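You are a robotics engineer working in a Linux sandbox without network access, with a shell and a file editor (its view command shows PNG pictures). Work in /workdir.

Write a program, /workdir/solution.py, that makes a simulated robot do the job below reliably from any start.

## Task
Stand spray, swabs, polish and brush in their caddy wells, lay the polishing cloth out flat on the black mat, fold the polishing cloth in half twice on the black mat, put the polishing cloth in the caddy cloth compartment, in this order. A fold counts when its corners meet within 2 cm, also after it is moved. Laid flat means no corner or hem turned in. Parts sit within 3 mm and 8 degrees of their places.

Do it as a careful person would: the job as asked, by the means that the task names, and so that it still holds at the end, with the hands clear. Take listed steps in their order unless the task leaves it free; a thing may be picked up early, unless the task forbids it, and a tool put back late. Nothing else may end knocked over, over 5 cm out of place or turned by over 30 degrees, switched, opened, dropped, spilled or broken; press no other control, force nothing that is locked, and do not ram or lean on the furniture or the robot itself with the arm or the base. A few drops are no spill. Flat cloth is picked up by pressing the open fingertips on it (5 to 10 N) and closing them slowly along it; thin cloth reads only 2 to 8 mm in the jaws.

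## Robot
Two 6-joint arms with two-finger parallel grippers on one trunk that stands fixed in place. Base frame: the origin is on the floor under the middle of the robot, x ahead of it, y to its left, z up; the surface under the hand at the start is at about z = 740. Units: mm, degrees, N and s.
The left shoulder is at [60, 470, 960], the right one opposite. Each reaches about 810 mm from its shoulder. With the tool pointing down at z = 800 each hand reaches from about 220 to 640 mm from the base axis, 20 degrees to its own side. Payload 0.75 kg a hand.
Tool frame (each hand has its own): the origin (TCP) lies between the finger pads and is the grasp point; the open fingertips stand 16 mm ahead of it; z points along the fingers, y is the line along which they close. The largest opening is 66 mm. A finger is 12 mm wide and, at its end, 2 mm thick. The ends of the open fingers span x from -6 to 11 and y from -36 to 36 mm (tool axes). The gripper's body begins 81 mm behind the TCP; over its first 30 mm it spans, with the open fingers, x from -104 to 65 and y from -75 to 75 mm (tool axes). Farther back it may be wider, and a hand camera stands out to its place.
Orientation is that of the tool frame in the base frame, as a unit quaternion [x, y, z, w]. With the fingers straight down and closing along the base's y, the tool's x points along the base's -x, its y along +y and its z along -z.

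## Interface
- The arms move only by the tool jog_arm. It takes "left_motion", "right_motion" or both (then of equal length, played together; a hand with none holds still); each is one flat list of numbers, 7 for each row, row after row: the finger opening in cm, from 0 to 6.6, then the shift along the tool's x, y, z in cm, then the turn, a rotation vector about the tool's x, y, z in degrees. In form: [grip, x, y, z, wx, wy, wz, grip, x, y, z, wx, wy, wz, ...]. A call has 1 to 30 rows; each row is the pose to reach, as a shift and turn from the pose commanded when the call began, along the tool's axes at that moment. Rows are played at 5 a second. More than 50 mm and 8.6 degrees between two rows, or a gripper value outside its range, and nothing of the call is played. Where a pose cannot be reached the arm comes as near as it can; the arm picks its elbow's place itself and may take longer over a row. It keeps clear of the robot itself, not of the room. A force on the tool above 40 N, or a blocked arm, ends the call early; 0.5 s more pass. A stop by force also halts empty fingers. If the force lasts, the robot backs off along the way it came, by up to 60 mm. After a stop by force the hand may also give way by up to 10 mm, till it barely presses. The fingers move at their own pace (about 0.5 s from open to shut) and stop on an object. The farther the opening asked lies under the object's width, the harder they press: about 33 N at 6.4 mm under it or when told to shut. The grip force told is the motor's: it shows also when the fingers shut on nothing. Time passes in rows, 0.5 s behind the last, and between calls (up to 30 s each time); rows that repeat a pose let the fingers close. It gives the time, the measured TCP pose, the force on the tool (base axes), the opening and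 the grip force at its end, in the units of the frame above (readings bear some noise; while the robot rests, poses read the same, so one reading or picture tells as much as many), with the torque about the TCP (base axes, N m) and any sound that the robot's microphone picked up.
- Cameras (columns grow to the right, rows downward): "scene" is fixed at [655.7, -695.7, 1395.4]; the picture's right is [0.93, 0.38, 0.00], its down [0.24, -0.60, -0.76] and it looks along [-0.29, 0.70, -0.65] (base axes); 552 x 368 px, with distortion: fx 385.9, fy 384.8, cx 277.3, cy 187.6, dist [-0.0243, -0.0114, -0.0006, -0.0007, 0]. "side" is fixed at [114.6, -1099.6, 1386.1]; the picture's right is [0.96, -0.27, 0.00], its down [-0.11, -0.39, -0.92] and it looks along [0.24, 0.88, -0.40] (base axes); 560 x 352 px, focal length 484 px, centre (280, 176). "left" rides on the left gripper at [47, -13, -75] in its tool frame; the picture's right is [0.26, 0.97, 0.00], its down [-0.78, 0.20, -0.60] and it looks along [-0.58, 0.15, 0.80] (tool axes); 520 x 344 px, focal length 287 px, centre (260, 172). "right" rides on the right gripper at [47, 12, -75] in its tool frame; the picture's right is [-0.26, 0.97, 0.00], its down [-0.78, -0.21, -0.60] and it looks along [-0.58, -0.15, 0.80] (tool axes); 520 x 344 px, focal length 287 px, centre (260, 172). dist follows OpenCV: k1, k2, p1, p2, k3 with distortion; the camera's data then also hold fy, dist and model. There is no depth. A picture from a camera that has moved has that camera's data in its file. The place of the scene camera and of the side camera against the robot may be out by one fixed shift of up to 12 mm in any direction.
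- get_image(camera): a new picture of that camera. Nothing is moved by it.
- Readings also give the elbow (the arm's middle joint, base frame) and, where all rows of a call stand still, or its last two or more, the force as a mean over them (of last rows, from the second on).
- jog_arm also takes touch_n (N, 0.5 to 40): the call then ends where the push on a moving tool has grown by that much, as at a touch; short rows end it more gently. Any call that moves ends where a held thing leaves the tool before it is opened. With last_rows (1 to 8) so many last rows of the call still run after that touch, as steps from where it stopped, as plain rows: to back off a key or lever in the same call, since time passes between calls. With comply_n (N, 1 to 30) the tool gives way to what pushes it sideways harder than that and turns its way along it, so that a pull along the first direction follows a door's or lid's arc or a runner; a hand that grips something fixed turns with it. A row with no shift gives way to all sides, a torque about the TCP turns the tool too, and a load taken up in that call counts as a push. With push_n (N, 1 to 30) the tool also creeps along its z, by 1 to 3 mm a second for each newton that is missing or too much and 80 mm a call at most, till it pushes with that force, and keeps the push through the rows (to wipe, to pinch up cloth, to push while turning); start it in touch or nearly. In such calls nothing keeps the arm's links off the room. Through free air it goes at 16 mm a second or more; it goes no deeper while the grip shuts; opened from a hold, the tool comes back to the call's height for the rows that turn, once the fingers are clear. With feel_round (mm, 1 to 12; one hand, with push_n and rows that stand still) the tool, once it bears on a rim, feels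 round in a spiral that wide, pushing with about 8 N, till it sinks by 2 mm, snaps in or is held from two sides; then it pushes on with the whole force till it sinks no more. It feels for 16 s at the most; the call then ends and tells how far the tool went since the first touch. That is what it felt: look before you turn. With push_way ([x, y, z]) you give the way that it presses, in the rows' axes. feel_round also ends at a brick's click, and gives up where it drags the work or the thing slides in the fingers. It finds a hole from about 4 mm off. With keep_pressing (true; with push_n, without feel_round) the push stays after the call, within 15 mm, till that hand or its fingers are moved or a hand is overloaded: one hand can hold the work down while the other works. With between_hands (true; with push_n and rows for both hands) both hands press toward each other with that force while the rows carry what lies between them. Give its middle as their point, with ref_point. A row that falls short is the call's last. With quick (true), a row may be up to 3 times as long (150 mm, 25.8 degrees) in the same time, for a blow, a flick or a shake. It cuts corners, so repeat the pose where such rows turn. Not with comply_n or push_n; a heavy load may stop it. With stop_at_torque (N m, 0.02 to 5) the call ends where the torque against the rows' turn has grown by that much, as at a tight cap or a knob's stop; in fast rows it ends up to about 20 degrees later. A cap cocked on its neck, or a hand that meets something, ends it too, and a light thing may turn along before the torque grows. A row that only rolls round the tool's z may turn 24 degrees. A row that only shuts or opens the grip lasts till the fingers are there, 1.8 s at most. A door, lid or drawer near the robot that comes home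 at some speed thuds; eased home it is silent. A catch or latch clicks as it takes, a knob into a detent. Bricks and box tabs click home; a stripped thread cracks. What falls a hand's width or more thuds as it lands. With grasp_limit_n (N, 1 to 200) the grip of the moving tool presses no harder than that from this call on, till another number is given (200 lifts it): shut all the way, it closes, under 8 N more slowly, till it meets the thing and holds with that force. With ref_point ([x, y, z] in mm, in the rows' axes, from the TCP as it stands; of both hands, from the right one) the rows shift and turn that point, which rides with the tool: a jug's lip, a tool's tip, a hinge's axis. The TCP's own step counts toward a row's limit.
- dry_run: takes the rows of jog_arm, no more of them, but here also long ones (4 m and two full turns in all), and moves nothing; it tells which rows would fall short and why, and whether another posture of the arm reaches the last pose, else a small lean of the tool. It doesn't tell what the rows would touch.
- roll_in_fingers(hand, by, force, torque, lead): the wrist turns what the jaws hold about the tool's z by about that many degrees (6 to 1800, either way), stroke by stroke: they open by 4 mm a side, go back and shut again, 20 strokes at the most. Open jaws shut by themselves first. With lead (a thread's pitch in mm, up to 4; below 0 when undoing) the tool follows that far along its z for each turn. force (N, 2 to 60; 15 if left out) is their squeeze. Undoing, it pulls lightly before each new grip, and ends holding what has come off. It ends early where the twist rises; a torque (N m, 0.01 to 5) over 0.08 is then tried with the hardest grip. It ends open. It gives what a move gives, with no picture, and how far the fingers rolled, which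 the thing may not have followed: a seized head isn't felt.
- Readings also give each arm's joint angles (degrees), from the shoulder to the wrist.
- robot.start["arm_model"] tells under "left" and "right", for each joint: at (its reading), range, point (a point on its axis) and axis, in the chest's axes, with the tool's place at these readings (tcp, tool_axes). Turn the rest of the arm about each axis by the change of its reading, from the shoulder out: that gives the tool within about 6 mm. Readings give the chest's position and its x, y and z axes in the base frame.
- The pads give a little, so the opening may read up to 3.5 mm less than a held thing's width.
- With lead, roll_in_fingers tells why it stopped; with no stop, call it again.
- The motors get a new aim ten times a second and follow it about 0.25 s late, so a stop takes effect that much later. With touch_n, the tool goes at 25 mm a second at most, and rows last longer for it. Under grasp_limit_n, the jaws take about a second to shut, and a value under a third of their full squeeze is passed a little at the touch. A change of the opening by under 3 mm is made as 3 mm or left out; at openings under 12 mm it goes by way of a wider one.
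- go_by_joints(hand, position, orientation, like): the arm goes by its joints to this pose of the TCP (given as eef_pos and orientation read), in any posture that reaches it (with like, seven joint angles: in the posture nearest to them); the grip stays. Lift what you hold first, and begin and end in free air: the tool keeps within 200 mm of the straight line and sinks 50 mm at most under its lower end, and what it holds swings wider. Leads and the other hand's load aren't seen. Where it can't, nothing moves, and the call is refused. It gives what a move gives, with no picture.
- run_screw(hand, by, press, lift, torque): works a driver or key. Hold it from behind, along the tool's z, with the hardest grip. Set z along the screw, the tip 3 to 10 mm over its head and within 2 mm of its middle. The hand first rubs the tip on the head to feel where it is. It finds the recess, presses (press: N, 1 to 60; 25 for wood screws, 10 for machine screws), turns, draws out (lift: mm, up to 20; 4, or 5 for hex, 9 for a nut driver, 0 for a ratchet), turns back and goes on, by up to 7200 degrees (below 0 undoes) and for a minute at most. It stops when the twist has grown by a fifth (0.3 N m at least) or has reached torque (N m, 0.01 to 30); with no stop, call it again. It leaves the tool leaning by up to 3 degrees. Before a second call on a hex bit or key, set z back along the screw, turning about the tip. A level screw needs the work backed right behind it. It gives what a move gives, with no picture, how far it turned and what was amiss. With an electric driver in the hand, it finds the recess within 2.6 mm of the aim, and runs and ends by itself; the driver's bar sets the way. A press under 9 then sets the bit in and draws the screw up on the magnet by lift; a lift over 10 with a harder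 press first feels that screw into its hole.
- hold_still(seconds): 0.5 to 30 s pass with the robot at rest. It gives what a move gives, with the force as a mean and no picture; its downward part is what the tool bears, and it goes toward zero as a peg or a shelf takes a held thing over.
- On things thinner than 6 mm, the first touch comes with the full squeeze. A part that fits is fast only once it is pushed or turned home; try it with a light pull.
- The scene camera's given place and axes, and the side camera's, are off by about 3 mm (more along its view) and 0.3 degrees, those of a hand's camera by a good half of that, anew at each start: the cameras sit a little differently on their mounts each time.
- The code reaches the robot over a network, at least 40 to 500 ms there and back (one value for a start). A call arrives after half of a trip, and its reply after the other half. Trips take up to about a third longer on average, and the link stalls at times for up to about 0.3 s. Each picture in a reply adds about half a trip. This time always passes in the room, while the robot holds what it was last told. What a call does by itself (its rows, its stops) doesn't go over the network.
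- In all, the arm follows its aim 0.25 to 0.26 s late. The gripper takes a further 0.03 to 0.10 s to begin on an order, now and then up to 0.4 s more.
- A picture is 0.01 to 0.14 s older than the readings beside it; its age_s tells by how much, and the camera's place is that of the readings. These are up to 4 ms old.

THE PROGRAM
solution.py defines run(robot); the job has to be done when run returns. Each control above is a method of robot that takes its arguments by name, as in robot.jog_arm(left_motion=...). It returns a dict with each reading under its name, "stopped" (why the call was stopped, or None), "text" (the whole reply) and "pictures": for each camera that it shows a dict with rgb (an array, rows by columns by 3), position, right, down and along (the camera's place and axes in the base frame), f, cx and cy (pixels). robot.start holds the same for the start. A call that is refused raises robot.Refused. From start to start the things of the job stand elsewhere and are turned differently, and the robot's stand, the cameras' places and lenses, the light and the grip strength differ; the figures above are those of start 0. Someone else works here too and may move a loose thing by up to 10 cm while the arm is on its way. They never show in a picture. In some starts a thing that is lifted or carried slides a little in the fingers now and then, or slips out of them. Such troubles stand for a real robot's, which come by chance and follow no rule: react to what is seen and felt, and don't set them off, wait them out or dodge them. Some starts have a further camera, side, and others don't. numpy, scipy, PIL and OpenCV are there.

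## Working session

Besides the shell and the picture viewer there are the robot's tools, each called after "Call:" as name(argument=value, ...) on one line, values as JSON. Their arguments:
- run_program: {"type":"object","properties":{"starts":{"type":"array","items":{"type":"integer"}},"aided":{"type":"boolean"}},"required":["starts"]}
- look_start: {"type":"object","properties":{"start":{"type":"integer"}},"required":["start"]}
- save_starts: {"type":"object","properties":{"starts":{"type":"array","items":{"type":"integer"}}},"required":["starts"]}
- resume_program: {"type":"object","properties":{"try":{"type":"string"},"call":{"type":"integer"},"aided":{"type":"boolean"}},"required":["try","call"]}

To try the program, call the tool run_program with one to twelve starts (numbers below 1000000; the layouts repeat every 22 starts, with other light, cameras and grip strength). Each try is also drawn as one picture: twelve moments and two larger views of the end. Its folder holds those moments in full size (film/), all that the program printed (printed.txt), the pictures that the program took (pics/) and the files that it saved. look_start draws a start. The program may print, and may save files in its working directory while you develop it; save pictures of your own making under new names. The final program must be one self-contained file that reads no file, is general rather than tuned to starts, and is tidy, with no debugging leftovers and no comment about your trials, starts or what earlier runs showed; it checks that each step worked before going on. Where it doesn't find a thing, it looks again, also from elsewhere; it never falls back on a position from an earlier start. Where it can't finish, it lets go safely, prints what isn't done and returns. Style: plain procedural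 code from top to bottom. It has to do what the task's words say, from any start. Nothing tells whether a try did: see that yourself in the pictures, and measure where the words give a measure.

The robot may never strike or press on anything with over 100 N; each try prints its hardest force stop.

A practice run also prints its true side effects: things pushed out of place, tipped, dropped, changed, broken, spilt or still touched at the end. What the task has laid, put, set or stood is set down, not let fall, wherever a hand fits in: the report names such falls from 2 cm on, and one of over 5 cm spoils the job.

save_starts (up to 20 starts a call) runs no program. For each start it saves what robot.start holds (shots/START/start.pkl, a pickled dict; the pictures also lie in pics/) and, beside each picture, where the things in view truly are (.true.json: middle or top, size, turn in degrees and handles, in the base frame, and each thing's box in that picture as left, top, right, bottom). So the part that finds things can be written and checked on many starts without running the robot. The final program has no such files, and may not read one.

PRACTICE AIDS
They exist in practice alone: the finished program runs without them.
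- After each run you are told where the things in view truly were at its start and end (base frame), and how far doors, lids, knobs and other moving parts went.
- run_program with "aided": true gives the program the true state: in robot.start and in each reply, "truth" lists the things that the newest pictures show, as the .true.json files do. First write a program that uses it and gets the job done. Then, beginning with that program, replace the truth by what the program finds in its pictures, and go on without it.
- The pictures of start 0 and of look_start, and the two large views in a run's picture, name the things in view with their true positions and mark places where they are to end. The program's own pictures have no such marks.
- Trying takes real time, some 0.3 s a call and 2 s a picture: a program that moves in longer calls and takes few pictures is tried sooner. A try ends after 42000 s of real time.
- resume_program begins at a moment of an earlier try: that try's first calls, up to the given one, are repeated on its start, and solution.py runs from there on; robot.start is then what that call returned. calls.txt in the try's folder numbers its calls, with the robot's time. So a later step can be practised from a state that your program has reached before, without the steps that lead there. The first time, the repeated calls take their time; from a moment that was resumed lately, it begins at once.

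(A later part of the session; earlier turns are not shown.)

```bash
cd /workdir && sed -n 600,1110p solution.py
```

```text
    S.balance = {name: np.ones(3) for name in (*HANDS, "scene")}
    S.lit = dict.fromkeys(HANDS, 0)
    S.calibrated, S.filled, S.bottles, S.caddy_known = set(), set(), {}, False


# ---------------------------------------------------------------- finding the bottles

# body and cap: radius, lowest and highest point of the cylinder; hold: height of the grasp point
BOTTLES = {
    "spray": SimpleNamespace(body=(16.0, 3, 73), cap=(6.0, 92, 102), colours=("white", "blue"), hold=64),
    "swabs": SimpleNamespace(body=(13.0, 3, 70), cap=(13.5, 72, 82), colours=("green", "white"), hold=62),
    "polish": SimpleNamespace(body=(12.0, 3, 55), cap=(7.5, 63, 74), colours=("yellow", "black"), hold=52),
    "brush": SimpleNamespace(body=(8.8, 3, 55), cap=(7.7, 66, 80), colours=("red", "black"), hold=52),
}
# the mix of red, green and blue in which each colour stands out from table, mat and caddy
INK = {"white": (0, 0, 1), "blue": (-1, 0, 1), "green": (-1, 1, 0), "yellow": (0, 1, -1), "red": (1, -1, 0),
       "black": (0, -1, 0)}


def colour_map(view, colour):
    """How much each pixel has this colour, from 0 to 1."""
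    r, g, b = np.moveaxis(view.rgb / view.light[..., None], -1, 0)
    if colour == "blue":
        return ramp(b - g, 0.22, 0.38) * ramp(b - r, 0.35, 0.55)
    if colour == "green":
        return ramp(g - np.maximum(r, b), 0.25, 0.5)
    if colour == "yellow":
        return ramp(g - b, 0.44, 0.62) * ramp(-np.abs(r - g - 0.3), -0.4, -0.28)
    if colour == "red":
        return ramp(r - g, 0.42, 0.7) * ramp(b - g, -0.5, -0.38)
    if colour == "black":
        return ramp(-view.light, -160, -125) * ramp(-view.colourful, -0.5, -0.33)
    return ramp(view.light, 125, 160) * ramp(-view.colourful, -0.38, -0.25)


def bottle_evidence(view, name, feet, axis):
    """For each foot: how well the picture shows this bottle there, and how much of it is in sight."""
    bottle = BOTTLES[name]
    body, cap = (colour_map(view, colour) for colour in bottle.colours)
    if name == "spray":
        body = np.maximum(body, cap)
    height = (view.p - feet) @ axis
    towards = view.p - feet - height[:, None] * axis
    distance, towards = norm(towards), unit(towards)
    side = np.cross(axis, towards)

    def share(image, places, hiding):
        h, t, s = np.array(places, float).T[..., None]
        pixels = project(view, feet + h[..., None] * axis + t[..., None] * towards + s[..., None] * side)
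        seen = sample(view.free, pixels, 0)
        for radius, low, top in hiding:
            for level in np.linspace(low, top, 4):
                way = (level - h) / (height - h)
                seen = seen * ((way < 0) | (np.hypot(t + way * (distance - t), s * (1 - way)) > radius + 1))
        return (sample(image, pixels) * seen).sum(0) / np.maximum(seen.sum(0), 1), seen.mean(0)

    radius, _, top = bottle.body
    heights = np.linspace(18, top - 4, 6)
    inner, seen = share(body, [(h, t * radius, s * radius) for h in heights
                               for t, s in ((0.7, -0.6), (0.9, 0), (0.7, 0.6))], [bottle.cap])
    outer, _ = share(body, [(h, 0, s * (radius + 5)) for h in heights for s in (-1, 1)]
                     + [(0, radius + 6, 0), (0, radius + 12, 0)], [bottle.body, bottle.cap])
    radius, _, top = bottle.cap
    crown, cap_seen = share(cap, [(top - 2, *(radius * 0.6 * direction(a))) for a in range(6)], [])
    return np.sqrt(np.maximum(inner - outer, 0) * (0.05 + 0.95 * crown)), seen * cap_seen


def search_bottle(views, name, centre=(450, 150), half=(290, 470), lying=False):
    """The best score, foot and axis for a bottle standing or lying in an area of the table."""
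    radius, _, top = BOTTLES[name].body
    middles = at(table_grid(centre, half, 3.0).reshape(-1, 2), TABLE + (radius if lying else top / 2))
    coloured = sum(sample(colour_map(view, colour), project(view, middles), 0) for view in views
                   for colour in BOTTLES[name].colours if colour != "black")
    x, y = to_frame(frame("mat"), middles).T
    middles = middles[(coloured > 0.4) & (x > -280) & (y < 560)]
    axes = at(direction(np.radians(np.arange(0, 360, 10))).T, 0) if lying else UP[None]
    best = (0.0, None, None)
    for axis in axes if len(middles) else []:
        feet = middles - axis * top / 2
        fits, seen = np.moveaxis([bottle_evidence(view, name, feet, axis) for view in views], 1, 0)
        score = (fits * seen).sum(0) / (seen.sum(0) + 0.2)
        if score.max() > best[0]:
            best = (score.max(), feet[score.argmax()], axis)
    return best


def bottle_outline(name, foot, axis, eye):
    """Points on the silhouette of body and cap as seen from eye, the way along it and the way into it."""
    towards = eye - foot - ((eye - foot) @ axis) * axis
    distance, towards = norm(towards), unit(towards)
    side = np.cross(axis, towards)
    rows = []
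    for (radius, low, top), end in ((BOTTLES[name].body, 1), (BOTTLES[name].cap, -1)):
        angle = np.arccos(min(radius / distance, 0.95))
        for sign in (-1, 1):
            radial = np.cos(angle) * towards + sign * np.sin(angle) * side
            rows += [(foot + h * axis + radius * radial, axis, -radial)
                     for h in np.linspace(low + 2, top - 2, 10 + 5 * end)]
        for angle in np.linspace(-1.1, 1.1, 13):
            radial = end * (np.cos(angle) * towards + np.sin(angle) * side)
            rim = foot + (1.5 if end > 0 else top - 0.3) * axis + (radius - 0.2) * radial
            rows.append((rim, np.cross(axis, radial), -radial))
    return np.moveaxis(np.array(rows), 1, 0)


def fit_bottle(view, name, foot, axis, shifts, turns, spans=(6, 4, 2.5)):
    """Fits a bottle's silhouette. The rows of shifts and turns span one sigma of its freedom.

    The turns are about the grasp point. Returns foot, axis and the share of the outline that fits.
    """
    freedom = np.array([np.r_[v, 0, 0, 0] for v in shifts] + [np.r_[0, 0, 0, v] for v in turns])
    hold = BOTTLES[name].hold
    body, cap = (view.rgb @ INK[colour] for colour in BOTTLES[name].colours)

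    def placed(v):
        change = v @ freedom
        turned = rot(change[3:]) @ axis
        return foot + change[:3] + hold * (axis - turned), turned

    x = np.zeros(len(freedom))
    for span in spans:
        points, tangents, inward = bottle_outline(name, *placed(x), view.p)
        pixels = project(view, points)
        normals = unit((project(view, points + tangents) - pixels)[:, ::-1] * [-1, 1])
        normals *= np.sign(((project(view, points + inward) - pixels) * normals).sum(1))[:, None]
        offsets = np.arange(-span - 3, span + 3.1, 0.5)
        lines = pixels[:, None] + normals[:, None] * offsets[:, None]
        free = sample(view.free, lines) > 0.99
        profiles = np.r_[sample(body, lines[:43]), sample(cap, lines[43:])]
        found, shift = strongest_step(profiles, free[:, :-12] & free[:, 12:], offsets, 10)
        edges = pixels + normals * shift[:, None]

        def residual(v):
            return ((project(view, bottle_outline(name, *placed(v), view.p)[0]) - edges) * normals).sum(1)[found]

        x, _ = robust_fit(residual, x, np.zeros(len(x)), np.eye(len(x)), span / 2, span / 3)
    return (*placed(x), (np.abs(residual(x)) < 1.5).sum() / max(free[:, 6:-6].all(1).sum(), 20))


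def sight_bottle(view, name, reach=130):
    """Updates a standing bottle's place from one picture; tells whether it was seen."""
    score, *found = search_bottle([view], name, S.bottles[name][0][:2], (reach, reach))
    if score > 0.4:
        foot, axis, quality = fit_bottle(view, name, *found, 3 * np.eye(3)[:2], [])
        S.bottles[name] = (foot, axis) if quality > 0.4 else found
    return score > 0.4


def survey():
    """Looks over the table until every bottle that is not in its well has been seen."""
    names = [name for name in BOTTLES if name not in S.filled]
    views = []
    for x, yaw in ((320, 0.0), (450, -0.5), (290, -1.2), (580, None)):
        views += [calibrate(snap_at("left", at((x, y), TABLE + 30), 340, yaw, 0.36)) for y in range(420, -90, -100)]
        best = {name: search_bottle(views, name) for name in names}
        for name in names:
            if best[name][0] < 0.55:
                best[name] = max(best[name], search_bottle(views, name, lying=True), key=lambda option: option[0])
            S.bottles[name] = best[name][1:] if best[name][0] > 0.25 else None
        if min(option[0] for option in best.values()) > 0.5:
            return


# ---------------------------------------------------------------- standing the bottles in their wells

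def well_rim(name):
    return at(from_frame(frame("caddy"), WELLS[name][:2]), CADDY_TOP)


def other_bottles(name):
    """Place, radius and top of every other bottle."""
    return [(place[0][:2], BOTTLES[other].body[0], place[0][2] + BOTTLES[other].cap[2] * place[1][2])
            for other, place in S.bottles.items() if other != name and place]


def grasp_axes(name, point):
    """The most upright reachable tool axes that keep the open fingers away from the other bottles."""
    best = (-np.inf, None)
    for turn in np.radians(np.arange(-75, 76, 7.5)):
        for lean in np.radians(np.arange(0, 41, 4)):
            axes = tool_axes(outward("left", point) + turn, lean)
            if all(reachable("left", point + height * UP, axes) for height in (0, 50, 110)):
                room = 25.0
                for xy, radius, top in other_bottles(name):
                    x, y = np.abs(to_frame(np.r_[point[:2], outward("left", point) + turn], xy))
                    half_span = BOTTLES[name].body[0] + 16 + 0.45 * max(top + TIP - point[2], 0)
                    room = min(room, norm(np.maximum([x - 18, y - half_span], 0)) - radius)
                best = max(best, (room - 4 * abs(turn) - 60 * lean, axes), key=lambda option: option[0])
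                break
    return best[1]


def creep(hand, goal, axes, step=4.0, free_above=0.0):
    """Goes straight down in short steps while working off the sideways error.

    Below the height free_above it ends where the hand no longer follows; tells whether it arrived.
    """
    height = pose(hand)[0][2]
    while height > goal[2] + 0.01:
        height = max(height - step, goal[2])
        free = pose(hand)[0][2] > free_above
        lag = pose(hand)[0][2] - aim(hand)[0][2]
        rebase(hand, np.array([0.7, 0.7, 0.7 * free]), 0.3 * free)
        if go(hand, at(goal, height), axes, speed=5 * step + 5) or (not free and lag > 7):
            return False
    return abs(pose(hand)[0][2] - goal[2]) < 4


def pick_standing(name):
    """Takes a standing bottle; returns its foot and axis in the tool's frame, or None."""
    bottle = BOTTLES[name]
    opening = min(2 * bottle.body[0] + 26, OPEN)
    for _ in range(4):
        foot = S.bottles[name][0]
        point = foot + bottle.hold * UP
        axes = grasp_axes(name, point)
        if axes is None:
            return None
        above = max([TABLE + bottle.cap[2]] + [top for xy, _, top in other_bottles(name) if norm(xy - foot[:2]) < 110])
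        back = -35 * direction(heading(-axes[:, 0]))
        travel("left", at(point[:2] + back, above + 45), axes, TABLE + 150, opening=OPEN)
        if not sight_bottle(look("left"), name):
            return None
        if norm(S.bottles[name][0] - foot) > 20:
            continue
        foot = S.bottles[name][0]
        go("left", at(foot, above + 30), axes, 120, opening)
        settle({"left": (at(foot, above + 30), axes)}, 2.5, 2)
        if not sight_bottle(look("left"), name, 24) or norm(S.bottles[name][0] - foot) > 8:
            continue
        point = S.bottles[name][0] + bottle.hold * UP
        if go("left", point + 16 * UP, axes, 70):
            go("left", at(point, above + 45))
            continue
        creep("left", point, axes, 8)
        settle({"left": (point, axes)}, 1.8, 2)
        set_grip("left", 2 * bottle.body[0] + 6, 2)
        set_grip("left", 0, 4)
        p, axes = pose("left")
        if holding(name):
            in_tool = axes.T @ (S.bottles[name][0] - p)
            return in_tool - [0, (in_tool + bottle.hold * axes[2])[1], 0], axes[2]
        set_grip("left", opening)
        go("left", at(point, above + 45))
    return None


def holding(name):
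    return -6 < grip_width("left") - 2 * BOTTLES[name].body[0] < 3


def carry_route(name, start, end):
    """A short way for a bottle's foot that stays low and clear of the other bottles."""
    best = (np.inf, None, None)
    for via in [(start + end) / 2] + list(table_grid((start + end) / 2, (150, 150), 30).reshape(-1, 2)):
        route = np.r_[np.linspace(start, via, 20), np.linspace(via, end, 20)]
        height = CADDY_TOP + 32
        for xy, radius, top in other_bottles(name):
            if norm(route - xy).min() < min(radius + 44, norm(start - xy) - 1, norm(end - xy) - 1):
                height = max(height, top + 28)
        in_reach = 220 < norm(via - SHOULDER["left"][:2]) < 570
        cost = norm(via - start) + norm(end - via) + 5 * height + 1000 * (not in_reach)
        best = min(best, (cost, via, height), key=lambda option: option[0])
    return best[1:]


def upright_axes(held, yaw):
    """Tool axes that hold the bottle upright, with the fingers closing across the heading yaw."""
    up = held[1]
    across = unit(np.array([0.0, 1.0, 0.0]) - up[1] * up)
    return rz(yaw) @ np.array([np.cross(across, up), across, up])


def measure_held(name, held):
    """Looks at the bottle in the hand and at the caddy; returns the bottle's foot and axis in the tool's frame."""
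    view = look("left")
    p, axes = pose("left")
    fits = []
    for slide, swing in [(0, 0)] + [(slide, swing) for slide in (0, 7, 14, 21) for swing in (0, -0.15, 0.15)]:
        turn = ry(swing)
        fits.append(fit_bottle(view, name, p + axes @ turn @ (held[0] - slide * held[1]), axes @ turn @ held[1],
                               axes.T * [[3], [1.5], [3]], axes.T[:2] * [[0.015], [0.04]], (10, 6, 4, 2.5)))
        if fits[0][2] > 0.7:
            break
    foot, axis, quality = max(fits, key=lambda fit: fit[2])
    return (axes.T @ (foot - p), axes.T @ axis) if quality > 0.5 else held


def insert(name, held):
    """Carries the held bottle to its well and stands it in; tells whether it went home."""
    p, axes = pose("left")
    start = (p + axes @ held[0])[:2]
    via, height = carry_route(name, start, well_rim(name)[:2])
    yaw = frame("caddy")[2]
    first, last = aim("left")[1], upright_axes(held, yaw)
    middle = rot(rotvec(last @ first.T) / 2) @ first
    for xy, turned in ((start, first), (via, middle), (well_rim(name), last)):
        go("left", at(xy, height + 6) - turned @ held[0], turned, 130)
        if not holding(name):
            return False
        rebase("left", 0.5, 0.3)
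    for _ in range(3):
        for gap in (30, 12, 3):
            axes = upright_axes(held, yaw)
            goal = well_rim(name) + gap * UP - axes @ held[0]
            if pose("left")[0][2] > goal[2] + 24:
                go("left", goal + 14 * UP, axes, 70)
            creep("left", goal, axes, 6 if gap > 10 else 3, free_above=goal[2] - gap + 10)
            held = measure_held(name, held)
        goal = well_rim(name) - axes @ held[0]
        if not creep("left", goal - 14 * UP, axes, 3, free_above=goal[2] + 10):
            feel = {"feel_round": 4} if pose("left")[0][2] > goal[2] - 5 else {}
            play({"left": [(*aim("left"), 0)] * 8}, push_n=7, push_way=[float(v) for v in -axes[2]], **feel)
            rebase("left")
        loosen("caddy", 1.5, 0.01)
        if pose("left")[0][2] < goal[2] - 8 and norm((pose("left")[0] - goal)[:2]) < 7.5:
            creep("left", at(pose("left")[0], goal[2] - 30), axes, 4, free_above=np.inf)
            return True
        go("left", goal + 30 * UP, axes, 70)
        held = measure_held(name, held)
        if not holding(name):
            return False
        if norm(held[1] - first.T @ UP) > 0.09:
            break
    stand_back(name, held, (start, via), height, heading(-first[:, 0]))
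    return False


def stand_back(name, held, route, height, yaw):
    """Stands the held bottle on the table where it came from."""
    axes = upright_axes(held, yaw)
    for xy in (well_rim(name), *route[::-1]):
        go("left", at(xy, height + 6) - axes @ held[0], axes, 130)
        rebase("left", 0.5, 0.3)
    goal = at(route[0], TABLE) - axes @ held[0]
    creep("left", goal - 8 * UP, axes, 4, free_above=goal[2] + 4)


def seated(name):
    """Looks whether the bottle stands on the floor of its well."""
    seat = at(well_rim(name), CADDY_FLOOR)
    view = calibrate(snap_at("left", seat + 40 * UP, 230, frame("caddy")[2] - 0.9, row=-0.15))
    foot, _, quality = fit_bottle(view, name, seat, UP, np.diag([0.7, 0.7, 5.0]), [])
    shown = bottle_evidence(view, name, seat[None], UP)[0][0]
    return quality > (0.33 if shown > 0.12 else 0.6) and foot[2] < seat[2] + 4


def stand_bottle(name):
    for _ in range(6):
        if not S.bottles.get(name):
            survey()
        held = S.bottles[name] and S.bottles[name][1][2] > 0.5 and pick_standing(name)
        home = held and insert(name, held)
        rebase("left", np.array([0.7, 0.7, 0.5]))
        go("left", aim("left")[0], opening=2 * BOTTLES[name].body[0] + 22)
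        go("left", at(aim("left")[0], TABLE + 170), speed=120)
        set_grip("left", OPEN, 2)
        if home and seated(name):
            S.filled.add(name)
            S.bottles[name] = (at(well_rim(name), CADDY_FLOOR), UP)
            return
        S.bottles[name] = None
    raise Unfinished(f"the {name} would not go into its well")


# ---------------------------------------------------------------- seeing the cloth

SIDE = 298.0
CELL = 1.5


def cloth_colour(view):
    """How much each pixel looks like the light blue cloth, also where it has a pale sheen or is overexposed."""
    r, g, b = np.moveaxis(view.rgb / view.light[..., None], -1, 0)
    blue = np.maximum(ramp(b - r, 0.12, 0.42), ramp(b - r, 0.1, 0.2) * ramp(view.light, 150, 190))
    glare = ramp(view.raw[..., 2] * 1.0, 235, 250) * ramp(view.raw[..., 1] * 1.0 - view.raw[..., 0], 10, 25)
    return np.maximum(blue * ramp(b - g, -0.05, 0.05) * ramp(g - r, 0.03, 0.13), glare)


def cloth_layers(views, xy, z):
    """For each view, how cloth-coloured these points look; nan where it does not see them."""
    layers = []
    for view in views:
        pixels = project(view, at(xy, z))
        layers.append(np.where(sample(view.free, pixels) > 0.99, sample(cloth_colour(view), pixels), np.nan))
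    return np.array(layers)


def map_cloth(views, z=TABLE + 2):
    """The anticlockwise outline, in steps of 1 mm, of what all views show as cloth at this height, or None."""
    grid = table_grid(frame("mat")[:2] + [20, 60], (380, 440), CELL)
    shown = (np.nan_to_num(np.fmin.reduce(cloth_layers(views, grid, z))) > 0.5).astype(np.uint8)
    for operation, size in ((cv2.MORPH_OPEN, 3), (cv2.MORPH_CLOSE, 5)):
        shown = cv2.morphologyEx(shown, operation, np.ones((size, size), np.uint8))
    contours = cv2.findContours(shown, cv2.RETR_EXTERNAL, cv2.CHAIN_APPROX_NONE)[0]
    contour = max(contours, key=cv2.contourArea, default=None)
    if contour is None or cv2.contourArea(contour) * CELL ** 2 < 3000:
        return None
    edge = gaussian_filter1d(grid[contour[:, 0, 1], contour[:, 0, 0]], 1.2, axis=0, mode="wrap")
    if cv2.contourArea(edge.astype(np.float32), True) < 0:
        edge = edge[::-1]
    length = np.r_[0, np.cumsum(norm(np.diff(edge, axis=0)))]
    edge = np.stack([np.interp(np.arange(length[-1]), length, column) for column in edge.T], -1)
    inward = unit(np.roll(edge, -2, 0) - np.roll(edge, 2, 0))[:, ::-1] * [-1, 1]
    edge -= CELL / 2 * inward
    moments = cv2.moments(edge.astype(np.float32))
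    unseen = np.isnan(cloth_layers(views, edge - 5 * inward, z)).all(0)
    return SimpleNamespace(views=views, z=z, edge=edge, inward=inward, unseen=edge[unseen],
                           share=moments["m00"] / SIDE ** 2,
                           middle=np.array([moments["m10"], moments["m01"]]) / moments["m00"])


def see_cloth():
    """Maps the cloth with both hands' cameras, and looks again where its outline leaves their sight."""
    cloth = map_cloth([snap("scene")])
    guess, apart, views = cloth.middle if cloth else frame("mat")[:2], 70.0, []
    for _ in range(3):
        for hand in HANDS:
            across = direction(outward(hand, guess) + np.pi / 2)
            for shift in (-apart, apart):
                views.append(calibrate(snap_at(hand, at(guess + shift * across, TABLE), 400, row=0.05)))
            park(hand)
        cloth = map_cloth(views)
        if cloth and len(cloth.unseen) < 8:
            break
        guess, apart = (cloth.unseen.mean(0), apart) if cloth else (frame("mat")[:2], 2 * apart)
    return cloth


def sight_shift(view, cloth, point, radius):
    """How far the outline round a point lies from where it was mapped; None if the cloth is no longer there."""
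    lines = cloth.edge[:, None] + cloth.inward[:, None] * np.arange(-11.75, 12, 0.5)[:, None]
    profiles = cloth_layers([view], lines, cloth.z)[0]
    seen = np.isfinite(profiles).all(1)
    found = seen & (profiles[:, :3].mean(1) < 0.3) & (profiles[:, -3:].mean(1) > 0.7)
    if found.sum() < 0.45 * seen.sum():
        return None
    found &= norm(cloth.edge - point) < radius
    normals, depths = cloth.inward[found], 12 - 0.5 * (profiles[found] > 0.5).sum(1)
    return np.linalg.solve(normals.T @ normals + 8 * np.eye(2), normals.T @ depths)


def fit_line(points):
    """A point on the line through these points, and its direction from the first to the last."""
    middle = points.mean(0)
    along = np.linalg.svd(points - middle, full_matrices=False)[2][0]
    return middle, along * np.sign(along @ (points[-1] - points[0]))


def crossing(first, second):
    (a, u), (b, v) = first, second
    return a + u * np.linalg.lstsq(np.c_[u, -v], b - a, rcond=None)[0][0]


def fit_box(cloth, way):
    """The outline as a four-sided figure, seen along about the heading way.

    Gives the least rectangle's yaw, depth and width; the corners (near right, far right, far left, near left),
    the outline's tips next to them, how far these fall short and the distance from each tip to the next;
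    and the depth of the outline's deepest hollow.
    """
    middle, _, angle = cv2.minAreaRect(cloth.edge.astype(np.float32))
    yaw = way + wrap(4 * (np.radians(angle) - way)) / 4
    local = to_frame(np.r_[middle, yaw], cloth.edge)
    half = np.abs(local).max(0)
    nearest = np.c_[half + local, half - local].argmin(1)
    lines = []
    for side in range(4):
        points = cloth.edge[nearest == side]
        kept = points if len(points) > 20 else cloth.edge
        for _ in range(4):
            a, u = fit_line(kept)
            off = np.abs((kept - a) @ [u[1], -u[0]])
            kept = kept[off <= np.percentile(off, 88)]
        lines.append((a, u))
    corners = np.array([crossing(lines[side], lines[(side + 1) % 4]) for side in range(4)])
    tips = cloth.edge[(cloth.edge @ direction(yaw + np.radians([-135, -45, 45, 135]))).argmax(0)]
    hull = cv2.convexHull(cloth.edge.astype(np.float32))
    return SimpleNamespace(yaw=yaw, depth=2 * half[0], width=2 * half[1], corners=corners, tips=tips,
                           dents=norm(cloth.edge[:, None] - corners).min(0), sides=norm(np.roll(tips, -1, 0) - tips),
                           hollow=max(cv2.pointPolygonTest(hull, tuple(point), True) for point in cloth.edge[::3]))


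def find_corners(cloth):
    """The points of the outline, each with how much it looks like one of the cloth's own corners lying flat."""
    edge, count = cloth.edge, len(cloth.edge)
    ahead, behind = unit(np.roll(edge, -18, 0) - edge), unit(edge - np.roll(edge, 18, 0))
    bend = np.arctan2(behind[:, 0] * ahead[:, 1] - behind[:, 1] * ahead[:, 0], (ahead * behind).sum(1))
    disc = table_grid((0, 0), (12, 12), 1.0).reshape(-1, 2)
    disc = disc[norm(disc) < 12]
    corners = []
    for i in np.flatnonzero((bend > 0.45) & (bend == maximum_filter1d(bend, 31, mode="wrap"))):
        lines = [fit_line(edge[(i + sign * np.arange(5, 26)) % count]) for sign in (1, -1)]
        point = crossing(*lines) if norm(crossing(*lines) - edge[i]) < 10 else edge[i]
        angle, bisector = np.arccos(np.clip(lines[0][1] @ lines[1][1], -1, 1)), unit(lines[0][1] + lines[1][1])
        inside = unit(disc) @ bisector > np.cos(angle / 2)
        wrong = np.abs(cloth_layers(cloth.views, point + disc, TABLE + 2) - inside).mean(1)
        wrong = wrong[np.isfinite(wrong)].mean() if np.isfinite(wrong).any() else 0.2
        quality = 1 / (1 + ((angle - np.pi / 2) / 0.35) ** 2) / (1 + (wrong / 0.1) ** 3)
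        corners.append(SimpleNamespace(index=i, point=point, bisector=heading(bisector), quality=quality))
    return corners


# ---------------------------------------------------------------- handling cloth
# A grip is the place of the fingertips on the table with the tool's yaw and lean: (xy, yaw, lean).

# balls that enclose a hand: middle in the tool's frame, and radius
HAND_BALLS = np.array([(-80, 0, -112, 30), (0, -40, -95, 34), (0, 40, -95, 34), (45, 0, -85, 20),
                       (0, 0, -150, 45), (0, 0, -200, 45), (0, 0, -40, 26)], float)
PLATFORM_FRONT, PLATFORM_TOP = 173.0, 848.0
SIGN = {"left": 1, "right": -1}
```

```bash
cd /workdir && sed -n 1110,1500p solution.py
```

```text
SIGN = {"left": 1, "right": -1}
# height of the fingertips when they close on a ridge, and by how much they lift it at first
RIDGE, LIFT = 15.0, 12.0


def hand_gap(first, second):
    a, b = (p + HAND_BALLS[:, :3] @ axes.T for p, axes in (first, second))
    return (norm(a[:, None] - b) - HAND_BALLS[:, 3] - HAND_BALLS[:, 3:]).min()


def room_between(goals):
    """The free room between the hands at their (position, axes), both truly and as the robot reads them."""
    return min(hand_gap(*goals.values()), hand_gap(*(as_read(hand, *goal) for hand, goal in goals.items())))


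def tip_pose(grip, height=0.0):
    """The tool pose whose lowest fingertip edge is this high over the grip's place."""
    xy, yaw, lean = grip
    axes = tool_axes(yaw, lean)
    return at(xy, TABLE + height) - TIP * axes[:, 2] - np.interp(lean, [-0.15, 0.15], [-6, 9]) * axes[:, 0], axes


def fingertips(hand):
    p, axes = pose(hand)
    return p + TIP * axes[:, 2]


def clear_of_room(p, axes, lowest=CADDY_TOP):
    """The hand's body keeps off the robot's platform and the caddy, and elsewhere well above lowest."""
    middles, radii = p + HAND_BALLS[:-1, :3] @ axes.T, HAND_BALLS[:-1, 3:]
    over_caddy = (np.abs(to_frame(frame("caddy"), middles)) < CADDY_HALF + radii).all(1)
    x, _, z = (middles - radii).T
    return (z > np.where(x < PLATFORM_FRONT, PLATFORM_TOP, np.where(over_caddy, CADDY_TOP, lowest) + 12)).all()


def grip_options(hand, xy, yaws, turn=0.0, end=None):
    """The grips at a place that the hand reaches and can then turn on its way to end, each with a cost."""
    now, later, options = outward(hand, xy), outward(hand, xy if end is None else end), []
    for yaw in now + wrap(np.asarray(yaws) - now):
        twist = max(abs(yaw - now), abs(yaw + turn - later))
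        for lean in np.radians(np.arange(-28, 41, 4)) if twist < 2.6 else []:
            poses = [tip_pose((xy, yaw, lean), height) for height in (0, 50)]
            if all(reachable(hand, *goal) for goal in poses) and clear_of_room(*poses[0]):
                options.append((abs(lean) + lean ** 2 + 0.05 * twist ** 2, (xy, yaw, lean)))
    return sorted(options, key=lambda option: option[0])


def best_grips(options, room=17.0, heights=()):
    """The cheapest grips of one or two hands that leave this room between them, also at these heights, or None."""
    for choice in sorted(product(*options.values()), key=lambda choice: sum(cost for cost, _ in choice)):
        grips = {hand: grip for hand, (_, grip) in zip(options, choice)}
        poses = ({hand: air_pose(hand, grip, height) if height else tip_pose(grip) for hand, grip in grips.items()}
                 for height in (0, *heights))
        if len(grips) == 1 or all(room_between(goals) > room for goals in poses):
            return grips
    return None


def air_pose(hand, grip, height, way=None, roll=0.0):
    """Holds the fingertips over a grip's place, tipped towards the heading way by roll, or as reach demands."""
    p, axes = tip_pose(grip, height)
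    tip, out = p + TIP * axes[:, 2], outward(hand, p)
    way = out if way is None else way
    limits = -0.6, max(0.6, roll + 0.1)
    tips = (tipped(tipped(axes, way, np.clip(angle, *limits)), out, abs(angle - np.clip(angle, *limits)))
            for angle in sorted(np.arange(-1.48, 1.5, 0.04), key=lambda angle: abs(angle - roll)))
    poses = ((tip - TIP * option[:, 2], option) for option in tips)
    free = (goal for goal in poses if reachable(hand, *goal) and (height > 60 or clear_of_room(*goal, TABLE)))
    return next(free, (p, axes))


def shifted(grips, shift):
    return {hand: (xy + shift, yaw, lean) for hand, (xy, yaw, lean) in grips.items()}


def between(first, last, share):
    """Grips part of the way from first to last; the line between two hands turns rather than shortens."""
    middles = [np.mean([grip[0] for grip in grips.values()], 0) for grips in (first, last)]
    grips = {}
    for hand in first:
        a, b = first[hand][0] - middles[0], last[hand][0] - middles[1]
        arm = direction(heading(a) + share * wrap(heading(b) - heading(a))) * (norm(a) + share * (norm(b) - norm(a)))
        grips[hand] = (middles[0] + share * (middles[1] - middles[0]) + arm,
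                       *(u + share * (v - u) for u, v in zip(first[hand][1:], last[hand][1:])))
    return grips


def nudge(shifts, speed):
    """Moves each hand by its shift."""
    move({hand: [(aim(hand)[0] + shift, aim(hand)[1])] for hand, shift in shifts.items()}, speed)


def lower(goals, slope=UP):
    """Takes the hands down a slope to their (position, axes) while working off the sideways error."""
    drop = max(pose(hand)[0][2] - goal[0][2] for hand, goal in goals.items())
    for height in np.linspace(drop, 0, int(max(drop, 0) / 7) + 2)[1:]:
        for hand in goals:
            rebase(hand, 0.7, 0.4)
        move({hand: [(p + height * slope, axes)] for hand, (p, axes) in goals.items()}, 45 * norm(slope))


def press(hand, force):
    """Presses the fingertips down; they stay pressed until the hand is moved."""
    play({hand: [(*aim(hand), S.opening[hand])] * 10}, push_n=force,
         push_way=[float(v) for v in -S.command[hand][1][2]])


def work_fingers(hands, opening, force, anchor=np.zeros(3)):
    """Slowly takes the pressing fingertips to an opening; the finger on the side of anchor stays where it is."""
    for _ in range(3):
        count = int(max(abs(grip_width(hand) - opening) for hand in hands) / 4.5) + 2
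        rows = {hand: [(aim(hand)[0] + anchor * (grip_width(hand) - width) / 2, aim(hand)[1], width)
                       for width in [*np.linspace(grip_width(hand), opening, count)[1:], opening]] for hand in hands}
        if not play(rows, **({"push_n": force} if force else {})):
            break


def hover(cloth, grips, opening, radius):
    """Brings the fingertips over their places, after a look at the outline within a radius of each.

    Returns the poses just above the cloth, or None if it is no longer there.
    """
    move({hand: [air_pose(hand, grip, 170), air_pose(hand, grip, 115)] for hand, grip in grips.items()},
         openings={hand: opening for hand in grips})
    shifts = {hand: sight_shift(look(hand), cloth, grip[0], radius) for hand, grip in grips.items()}
    if any(shift is None for shift in shifts.values()):
        return None
    goals = {hand: tip_pose((xy + shifts[hand], yaw, lean), cloth.z - TABLE + 4)
             for hand, (xy, yaw, lean) in grips.items()}
    move({hand: [(p + 35 * UP, axes)] for hand, (p, axes) in goals.items()})
    return goals


def touch_down(goals, force):
    lower(goals)
    for hand in goals if force else []:
        press(hand, force)


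def rise(goals, height, speed=40.0):
    """Lifts pressing hands off the table, to this height above their (position, axes)."""
    nudge({hand: height * UP for hand in goals}, speed)
    for hand in goals:
        rebase(hand, 0.8, 0.3)
    move({hand: [(p + height * UP, axes)] for hand, (p, axes) in goals.items()}, speed)


def put_back(goals, opening):
    """Sets down what the fingers have caught, and spreads it out again."""
    lower(goals)
    work_fingers(goals, 16.0, 0)
    for hand in goals:
        press(hand, 6.0)
    work_fingers(goals, opening, 6.0)
    rise(goals, 28)


def pinch(cloth, grips, opening, radius, force=7.0, thickest=5.0, anchor=np.zeros(3)):
    """Presses the open fingertips on the cloth and closes them along it; tells whether every hand holds it."""
    def holds(most):
        return all(0.7 < grip_width(hand) < most for hand in grips)

    goals = hover(cloth, grips, opening, radius)
    if not goals:
        return False
    touch_down(goals, force)
    work_fingers(grips, 0.0, force, anchor)
    goals = {hand: (p + anchor * opening / 2, axes) for hand, (p, axes) in goals.items()}
    if max(map(grip_width, grips)) > thickest:
        play({hand: [(*aim(hand), 0.0)] * 10 for hand in grips})
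    if holds(thickest + 1):
        rise(goals, 28)
    if holds(thickest):
        return True
    put_back(goals, opening + 10)
    return False


def plan_ridge(first, last):
    """The left hand's pose over the grip first that lets the right one come nearest, and its grips up to last."""
    (spine, left_yaw, _), (hem, yaw, _) = first, last
    way = at(unit(hem - spine), 0)
    tip = at(spine, TABLE + 28) + 3 * way
    leaned = [rot(roll * way) @ tipped(tool_axes(left_yaw), heading(way), angle)
              for roll, angle in product((0, 0.15, -0.15, 0.3), np.arange(0.8, 0.2, -0.04))]
    raised = [(tip - TIP * axes[:, 2], axes) for axes in leaned]
    raised = [goal for goal in raised if reachable("left", *goal) and clear_of_room(*goal, TABLE)]

    def beside(lefts, xy):
        return next(((left, grip) for (_, grip), left in product(grip_options("right", xy, [yaw]), lefts)
                     if room_between({"left": left, "right": tip_pose(grip, RIDGE + LIFT)}) > 22), None)

    for xy in np.linspace(spine + 40 * way[:2], hem, 16):
        if choice := beside(raised, xy):
            stations = [beside(choice[:1], place) for place in np.linspace(xy, hem, 4)[:-1]]
            return choice[0], [grip for _, grip in filter(None, stations)] + [last]
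    return tip_pose(first, 28), [last]


def cloth_beyond(hand, out):
    """How far the cloth reaches beyond the pressing fingertips in the direction out."""
    axes = pose(hand)[1]
    tip = fingertips(hand) + (9 if axes[2, 0] < 0 else -6) * axes[:, 0]
    lines = tip + np.arange(-18, 19, 6)[:, None, None] * axes[:, 1] + np.arange(0, 14, 0.5)[:, None] * out
    return 0.5 * np.median((cloth_layers([snap(hand)], lines, tip[2] - 1)[0] > 0.35).sum(1))


def pinch_spine(goal, out):
    """The left hand pinches a fold just inside its edge; farther in or out it would get the top layer alone.

    Returns how far from the goal it has taken hold, or None.
    """
    p, axes = goal
    for attempt in range(6):
        left = {"left": (p, axes)}
        go("left", p + 22 * UP, axes, 80, 35.0)
        touch_down(left, 6.0)
        excess = cloth_beyond("left", out) - 5.25
        if abs(excess) > 2 + 0.4 * attempt and attempt < 3:
            rise(left, 14)
        else:
            work_fingers(left, 0.0, 6.0)
            if 2.15 < grip_width("left") < 6:
                rise(left, 22)
                return p - goal[0]
            put_back(left, 41.0)
        p = p + np.clip(excess, -4, 4) * out
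    return None


def slide_on_ridge(grip):
    """Takes the right hand to a grip, its fingers open only so far that they still keep the ridge upright."""
    goals = {"right": tip_pose(grip, RIDGE)}
    work_fingers(goals, 23.0, 0)
    go("right", *tip_pose(grip, RIDGE + 4), 35)
    lower(goals)
    settle(goals)


def walk_ridge(stations, way):
    """The right hand closes on a ridge at each of these grips in turn; tells whether it ends up holding two layers.

    Where the ridge's end is bunched up, it takes hold a little farther back against the direction way.
    """
    p, axes = tip_pose(stations[0], RIDGE + LIFT + 2)
    go("right", p - 26 * axes[:, 2], axes, 80, 40.0)
    go("right", p, axes, 60)
    for index, grip in enumerate(stations):
        right = {"right": tip_pose(grip, RIDGE)}
        if index:
            slide_on_ridge(grip)
        else:
            lower(right)
            settle(right)
        work_fingers(right, 3.0, 0)
        if index < 2:
            rise(right, LIFT / (index + 1))
    xy, yaw, lean = stations[-1]
    for back in (0, 0, 10, 20):
        if back:
            slide_on_ridge((xy - back * way[:2], yaw, lean))
        else:
            work_fingers(["right"], 14.0, 0)
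        work_fingers(["right"], 0.0, 0)
        if grip_width("right") < 5:
            break
    return 2.7 < grip_width("right") < 7.5


def pinch_both_layers(cloth, grips):
    """The left hand lifts a spine into a ridge, and the right hand carries this on, pinch by pinch, to the open edge.

    So both layers bend at the same place. Returns None if both hands hold, else the kind of failure.
    """
    goals = hover(cloth, grips, 35.0, 170)
    if not goals:
        return "miss"
    seen = {hand: shifted(grips, (goals[hand][0] - tip_pose(grips[hand])[0])[:2])[hand] for hand in HANDS}
    way = at(unit(seen["right"][0] - seen["left"][0]), 0)
    raised, stations = plan_ridge(*seen.values())
    aside = aim("right")[0] + 25 * way + 10 * UP, aim("right")[1]
    go("right", *aside)
    shift = pinch_spine(goals["left"], -way)
    if shift is None:
        return "miss"
    raised = raised[0] + shift, raised[1]
    go("left", *raised, 40)
    settle({"left": raised}, 2.5, 2)
    if walk_ridge(stations, way):
        return None
    work_fingers(["right"], 40.0, 0)
    move({"right": [(aim("right")[0] + 36 * UP + 8 * way, aim("right")[1]), aside]}, 60)
    put_back({"left": goals["left"]}, 50.0)
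    return "slip"


def stroke(cloth, grips, shifts):
    """Presses the shut fingertips on the cloth and draws it along by each hand's shift; tells whether it was there."""
    goals = hover(cloth, grips, 0.0, 80)
    if goals:
        touch_down(goals, 4.0)
        nudge(shifts, 30)
        rise({hand: (p + shifts[hand], axes) for hand, (p, axes) in goals.items()}, 28, 20)
    return bool(goals)


def stretch(cloth, places, inset, distance):
    """Presses the shut fingertips inside a left and a right place of the outline, and draws each out by distance.

    They ease off before they rise, or the cloth would be left askew. Tells whether the hands reach the places.
    """
    out, options = at(unit(places[0] - places[1]), 0), {}
    for hand, place in zip(HANDS, places):
        xy, end = (place + (share * distance - inset) * SIGN[hand] * out[:2] for share in (0, 0.8))
        options[hand] = [(cost, (xy, *grip[1:])) for cost, grip in grip_options(hand, end, [outward(hand, xy)])[:2]]
    grips = best_grips(options)
    if goals := grips and hover(cloth, grips, 0.0, 60):
        touch_down(goals, 8.0)
        nudge({hand: distance * SIGN[hand] * out for hand in HANDS}, 12)
        S.reading = S.robot.hold_still(seconds=2)
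        nudge({hand: -11 * SIGN[hand] * out for hand in HANDS}, 20)
        rise({hand: (p + (distance - 11) * SIGN[hand] * out, axes) for hand, (p, axes) in goals.items()}, 28, 20)
    return bool(grips)


def carry(stations, way, speed):
    """Takes the holding hands through stations of (grips, height, roll towards the heading way)."""
    move({hand: [air_pose(hand, grips[hand], height, way, roll) for grips, height, roll in stations]
          for hand in stations[0][0]}, speed)
    for hand in stations[0][0]:
        rebase(hand, 0.5, 0.3)


def lay(ends, way, path):
    """Brings the hands back to their ends against the heading way, along a path of (distance, height, roll)."""
    def in_reach(distance, height):
        return all(reachable(hand, *air_pose(hand, grip, height, way))
                   for hand, grip in shifted(ends, distance * direction(way)).items())

    for distance, height, roll in path:
        distance = next((less for less in range(distance, distance - 60, -10) if in_reach(less, height)), distance)
        carry([(shifted(ends, distance * direction(way)), height, roll)], way, 80)


def drag_lay(grips, ends, way, path):
    """Lifts pinched cloth till it hangs at the start of a path, and lays it out behind the hands along that path."""
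    reach, top, _ = path[0]
    above = shifted(ends, min(reach, 210) * direction(way))
    carry([(grips, top / 2, 0), (grips, top, 0)], way, 90)
    carry([(between(grips, above, share), top, 0) for share in (0.25, 0.5, 0.75, 1)], way, 90)
    lay(ends, way, path[:1])
    S.reading = S.robot.hold_still(seconds=1)
    lay(ends, way, path[1:])


def let_go(ends, way, height=7.0, roll=0.35):
    """Lowers the pinched cloth, opens the fingers and draws them back."""
    lower({hand: air_pose(hand, grip, height, way, roll) for hand, grip in ends.items()})
    work_fingers(ends, 24.0, 0)
    backs = shifted(ends, -30 * np.tan(roll) * direction(way))
    move({hand: [air_pose(hand, grip, height + 42, way, roll)] for hand, grip in backs.items()}, 60)


def smooth_out(ends, inward):
    """Sets a pinched hem down and spreads it out.

    The fingertips land moving towards the heading inward, so that the hem stays behind instead of turning under.
    """
    sweep = 14 * at(direction(inward), 0)
    goals = {hand: tip_pose(grip, 5.0) for hand, grip in shifted(ends, sweep[:2]).items()}
    lower(goals, UP - sweep / 22)
    work_fingers(ends, 16.0, 0)
    for hand in ends:
        press(hand, 6.0)
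    work_fingers(ends, 56.0, 6.0)
    rise(goals, 50, 80)


# ---------------------------------------------------------------- spreading the cloth

# distance from the end, height and roll of the hands while they lay down what hangs from them
SPREAD_PATH = ((360, 285, 0), (265, 230, 0), (75, 45, 0), (0, 28, 0))
HALF_PATH = ((205, 160, 0), (145, 125, 0.2), (35, 25, 0.4), (0, 18, 0.6))
QUARTER_PATH = ((195, 158, 0.7), (195, 140, 0.7), (160, 126, 0.7), (130, 106, 0.7), (85, 66, 0.8), (35, 25, 0.8),
                (0, 18, 0.8))
HEM, INSET, ALONG_HEM = 5.0, 23.0, 8.0
ASKEW, BACKWARDS = 0.52, 3.17


def on_mat(x, y):
    """The place x behind the nearest line of the mat on which the hands work, and y left of its middle."""
```

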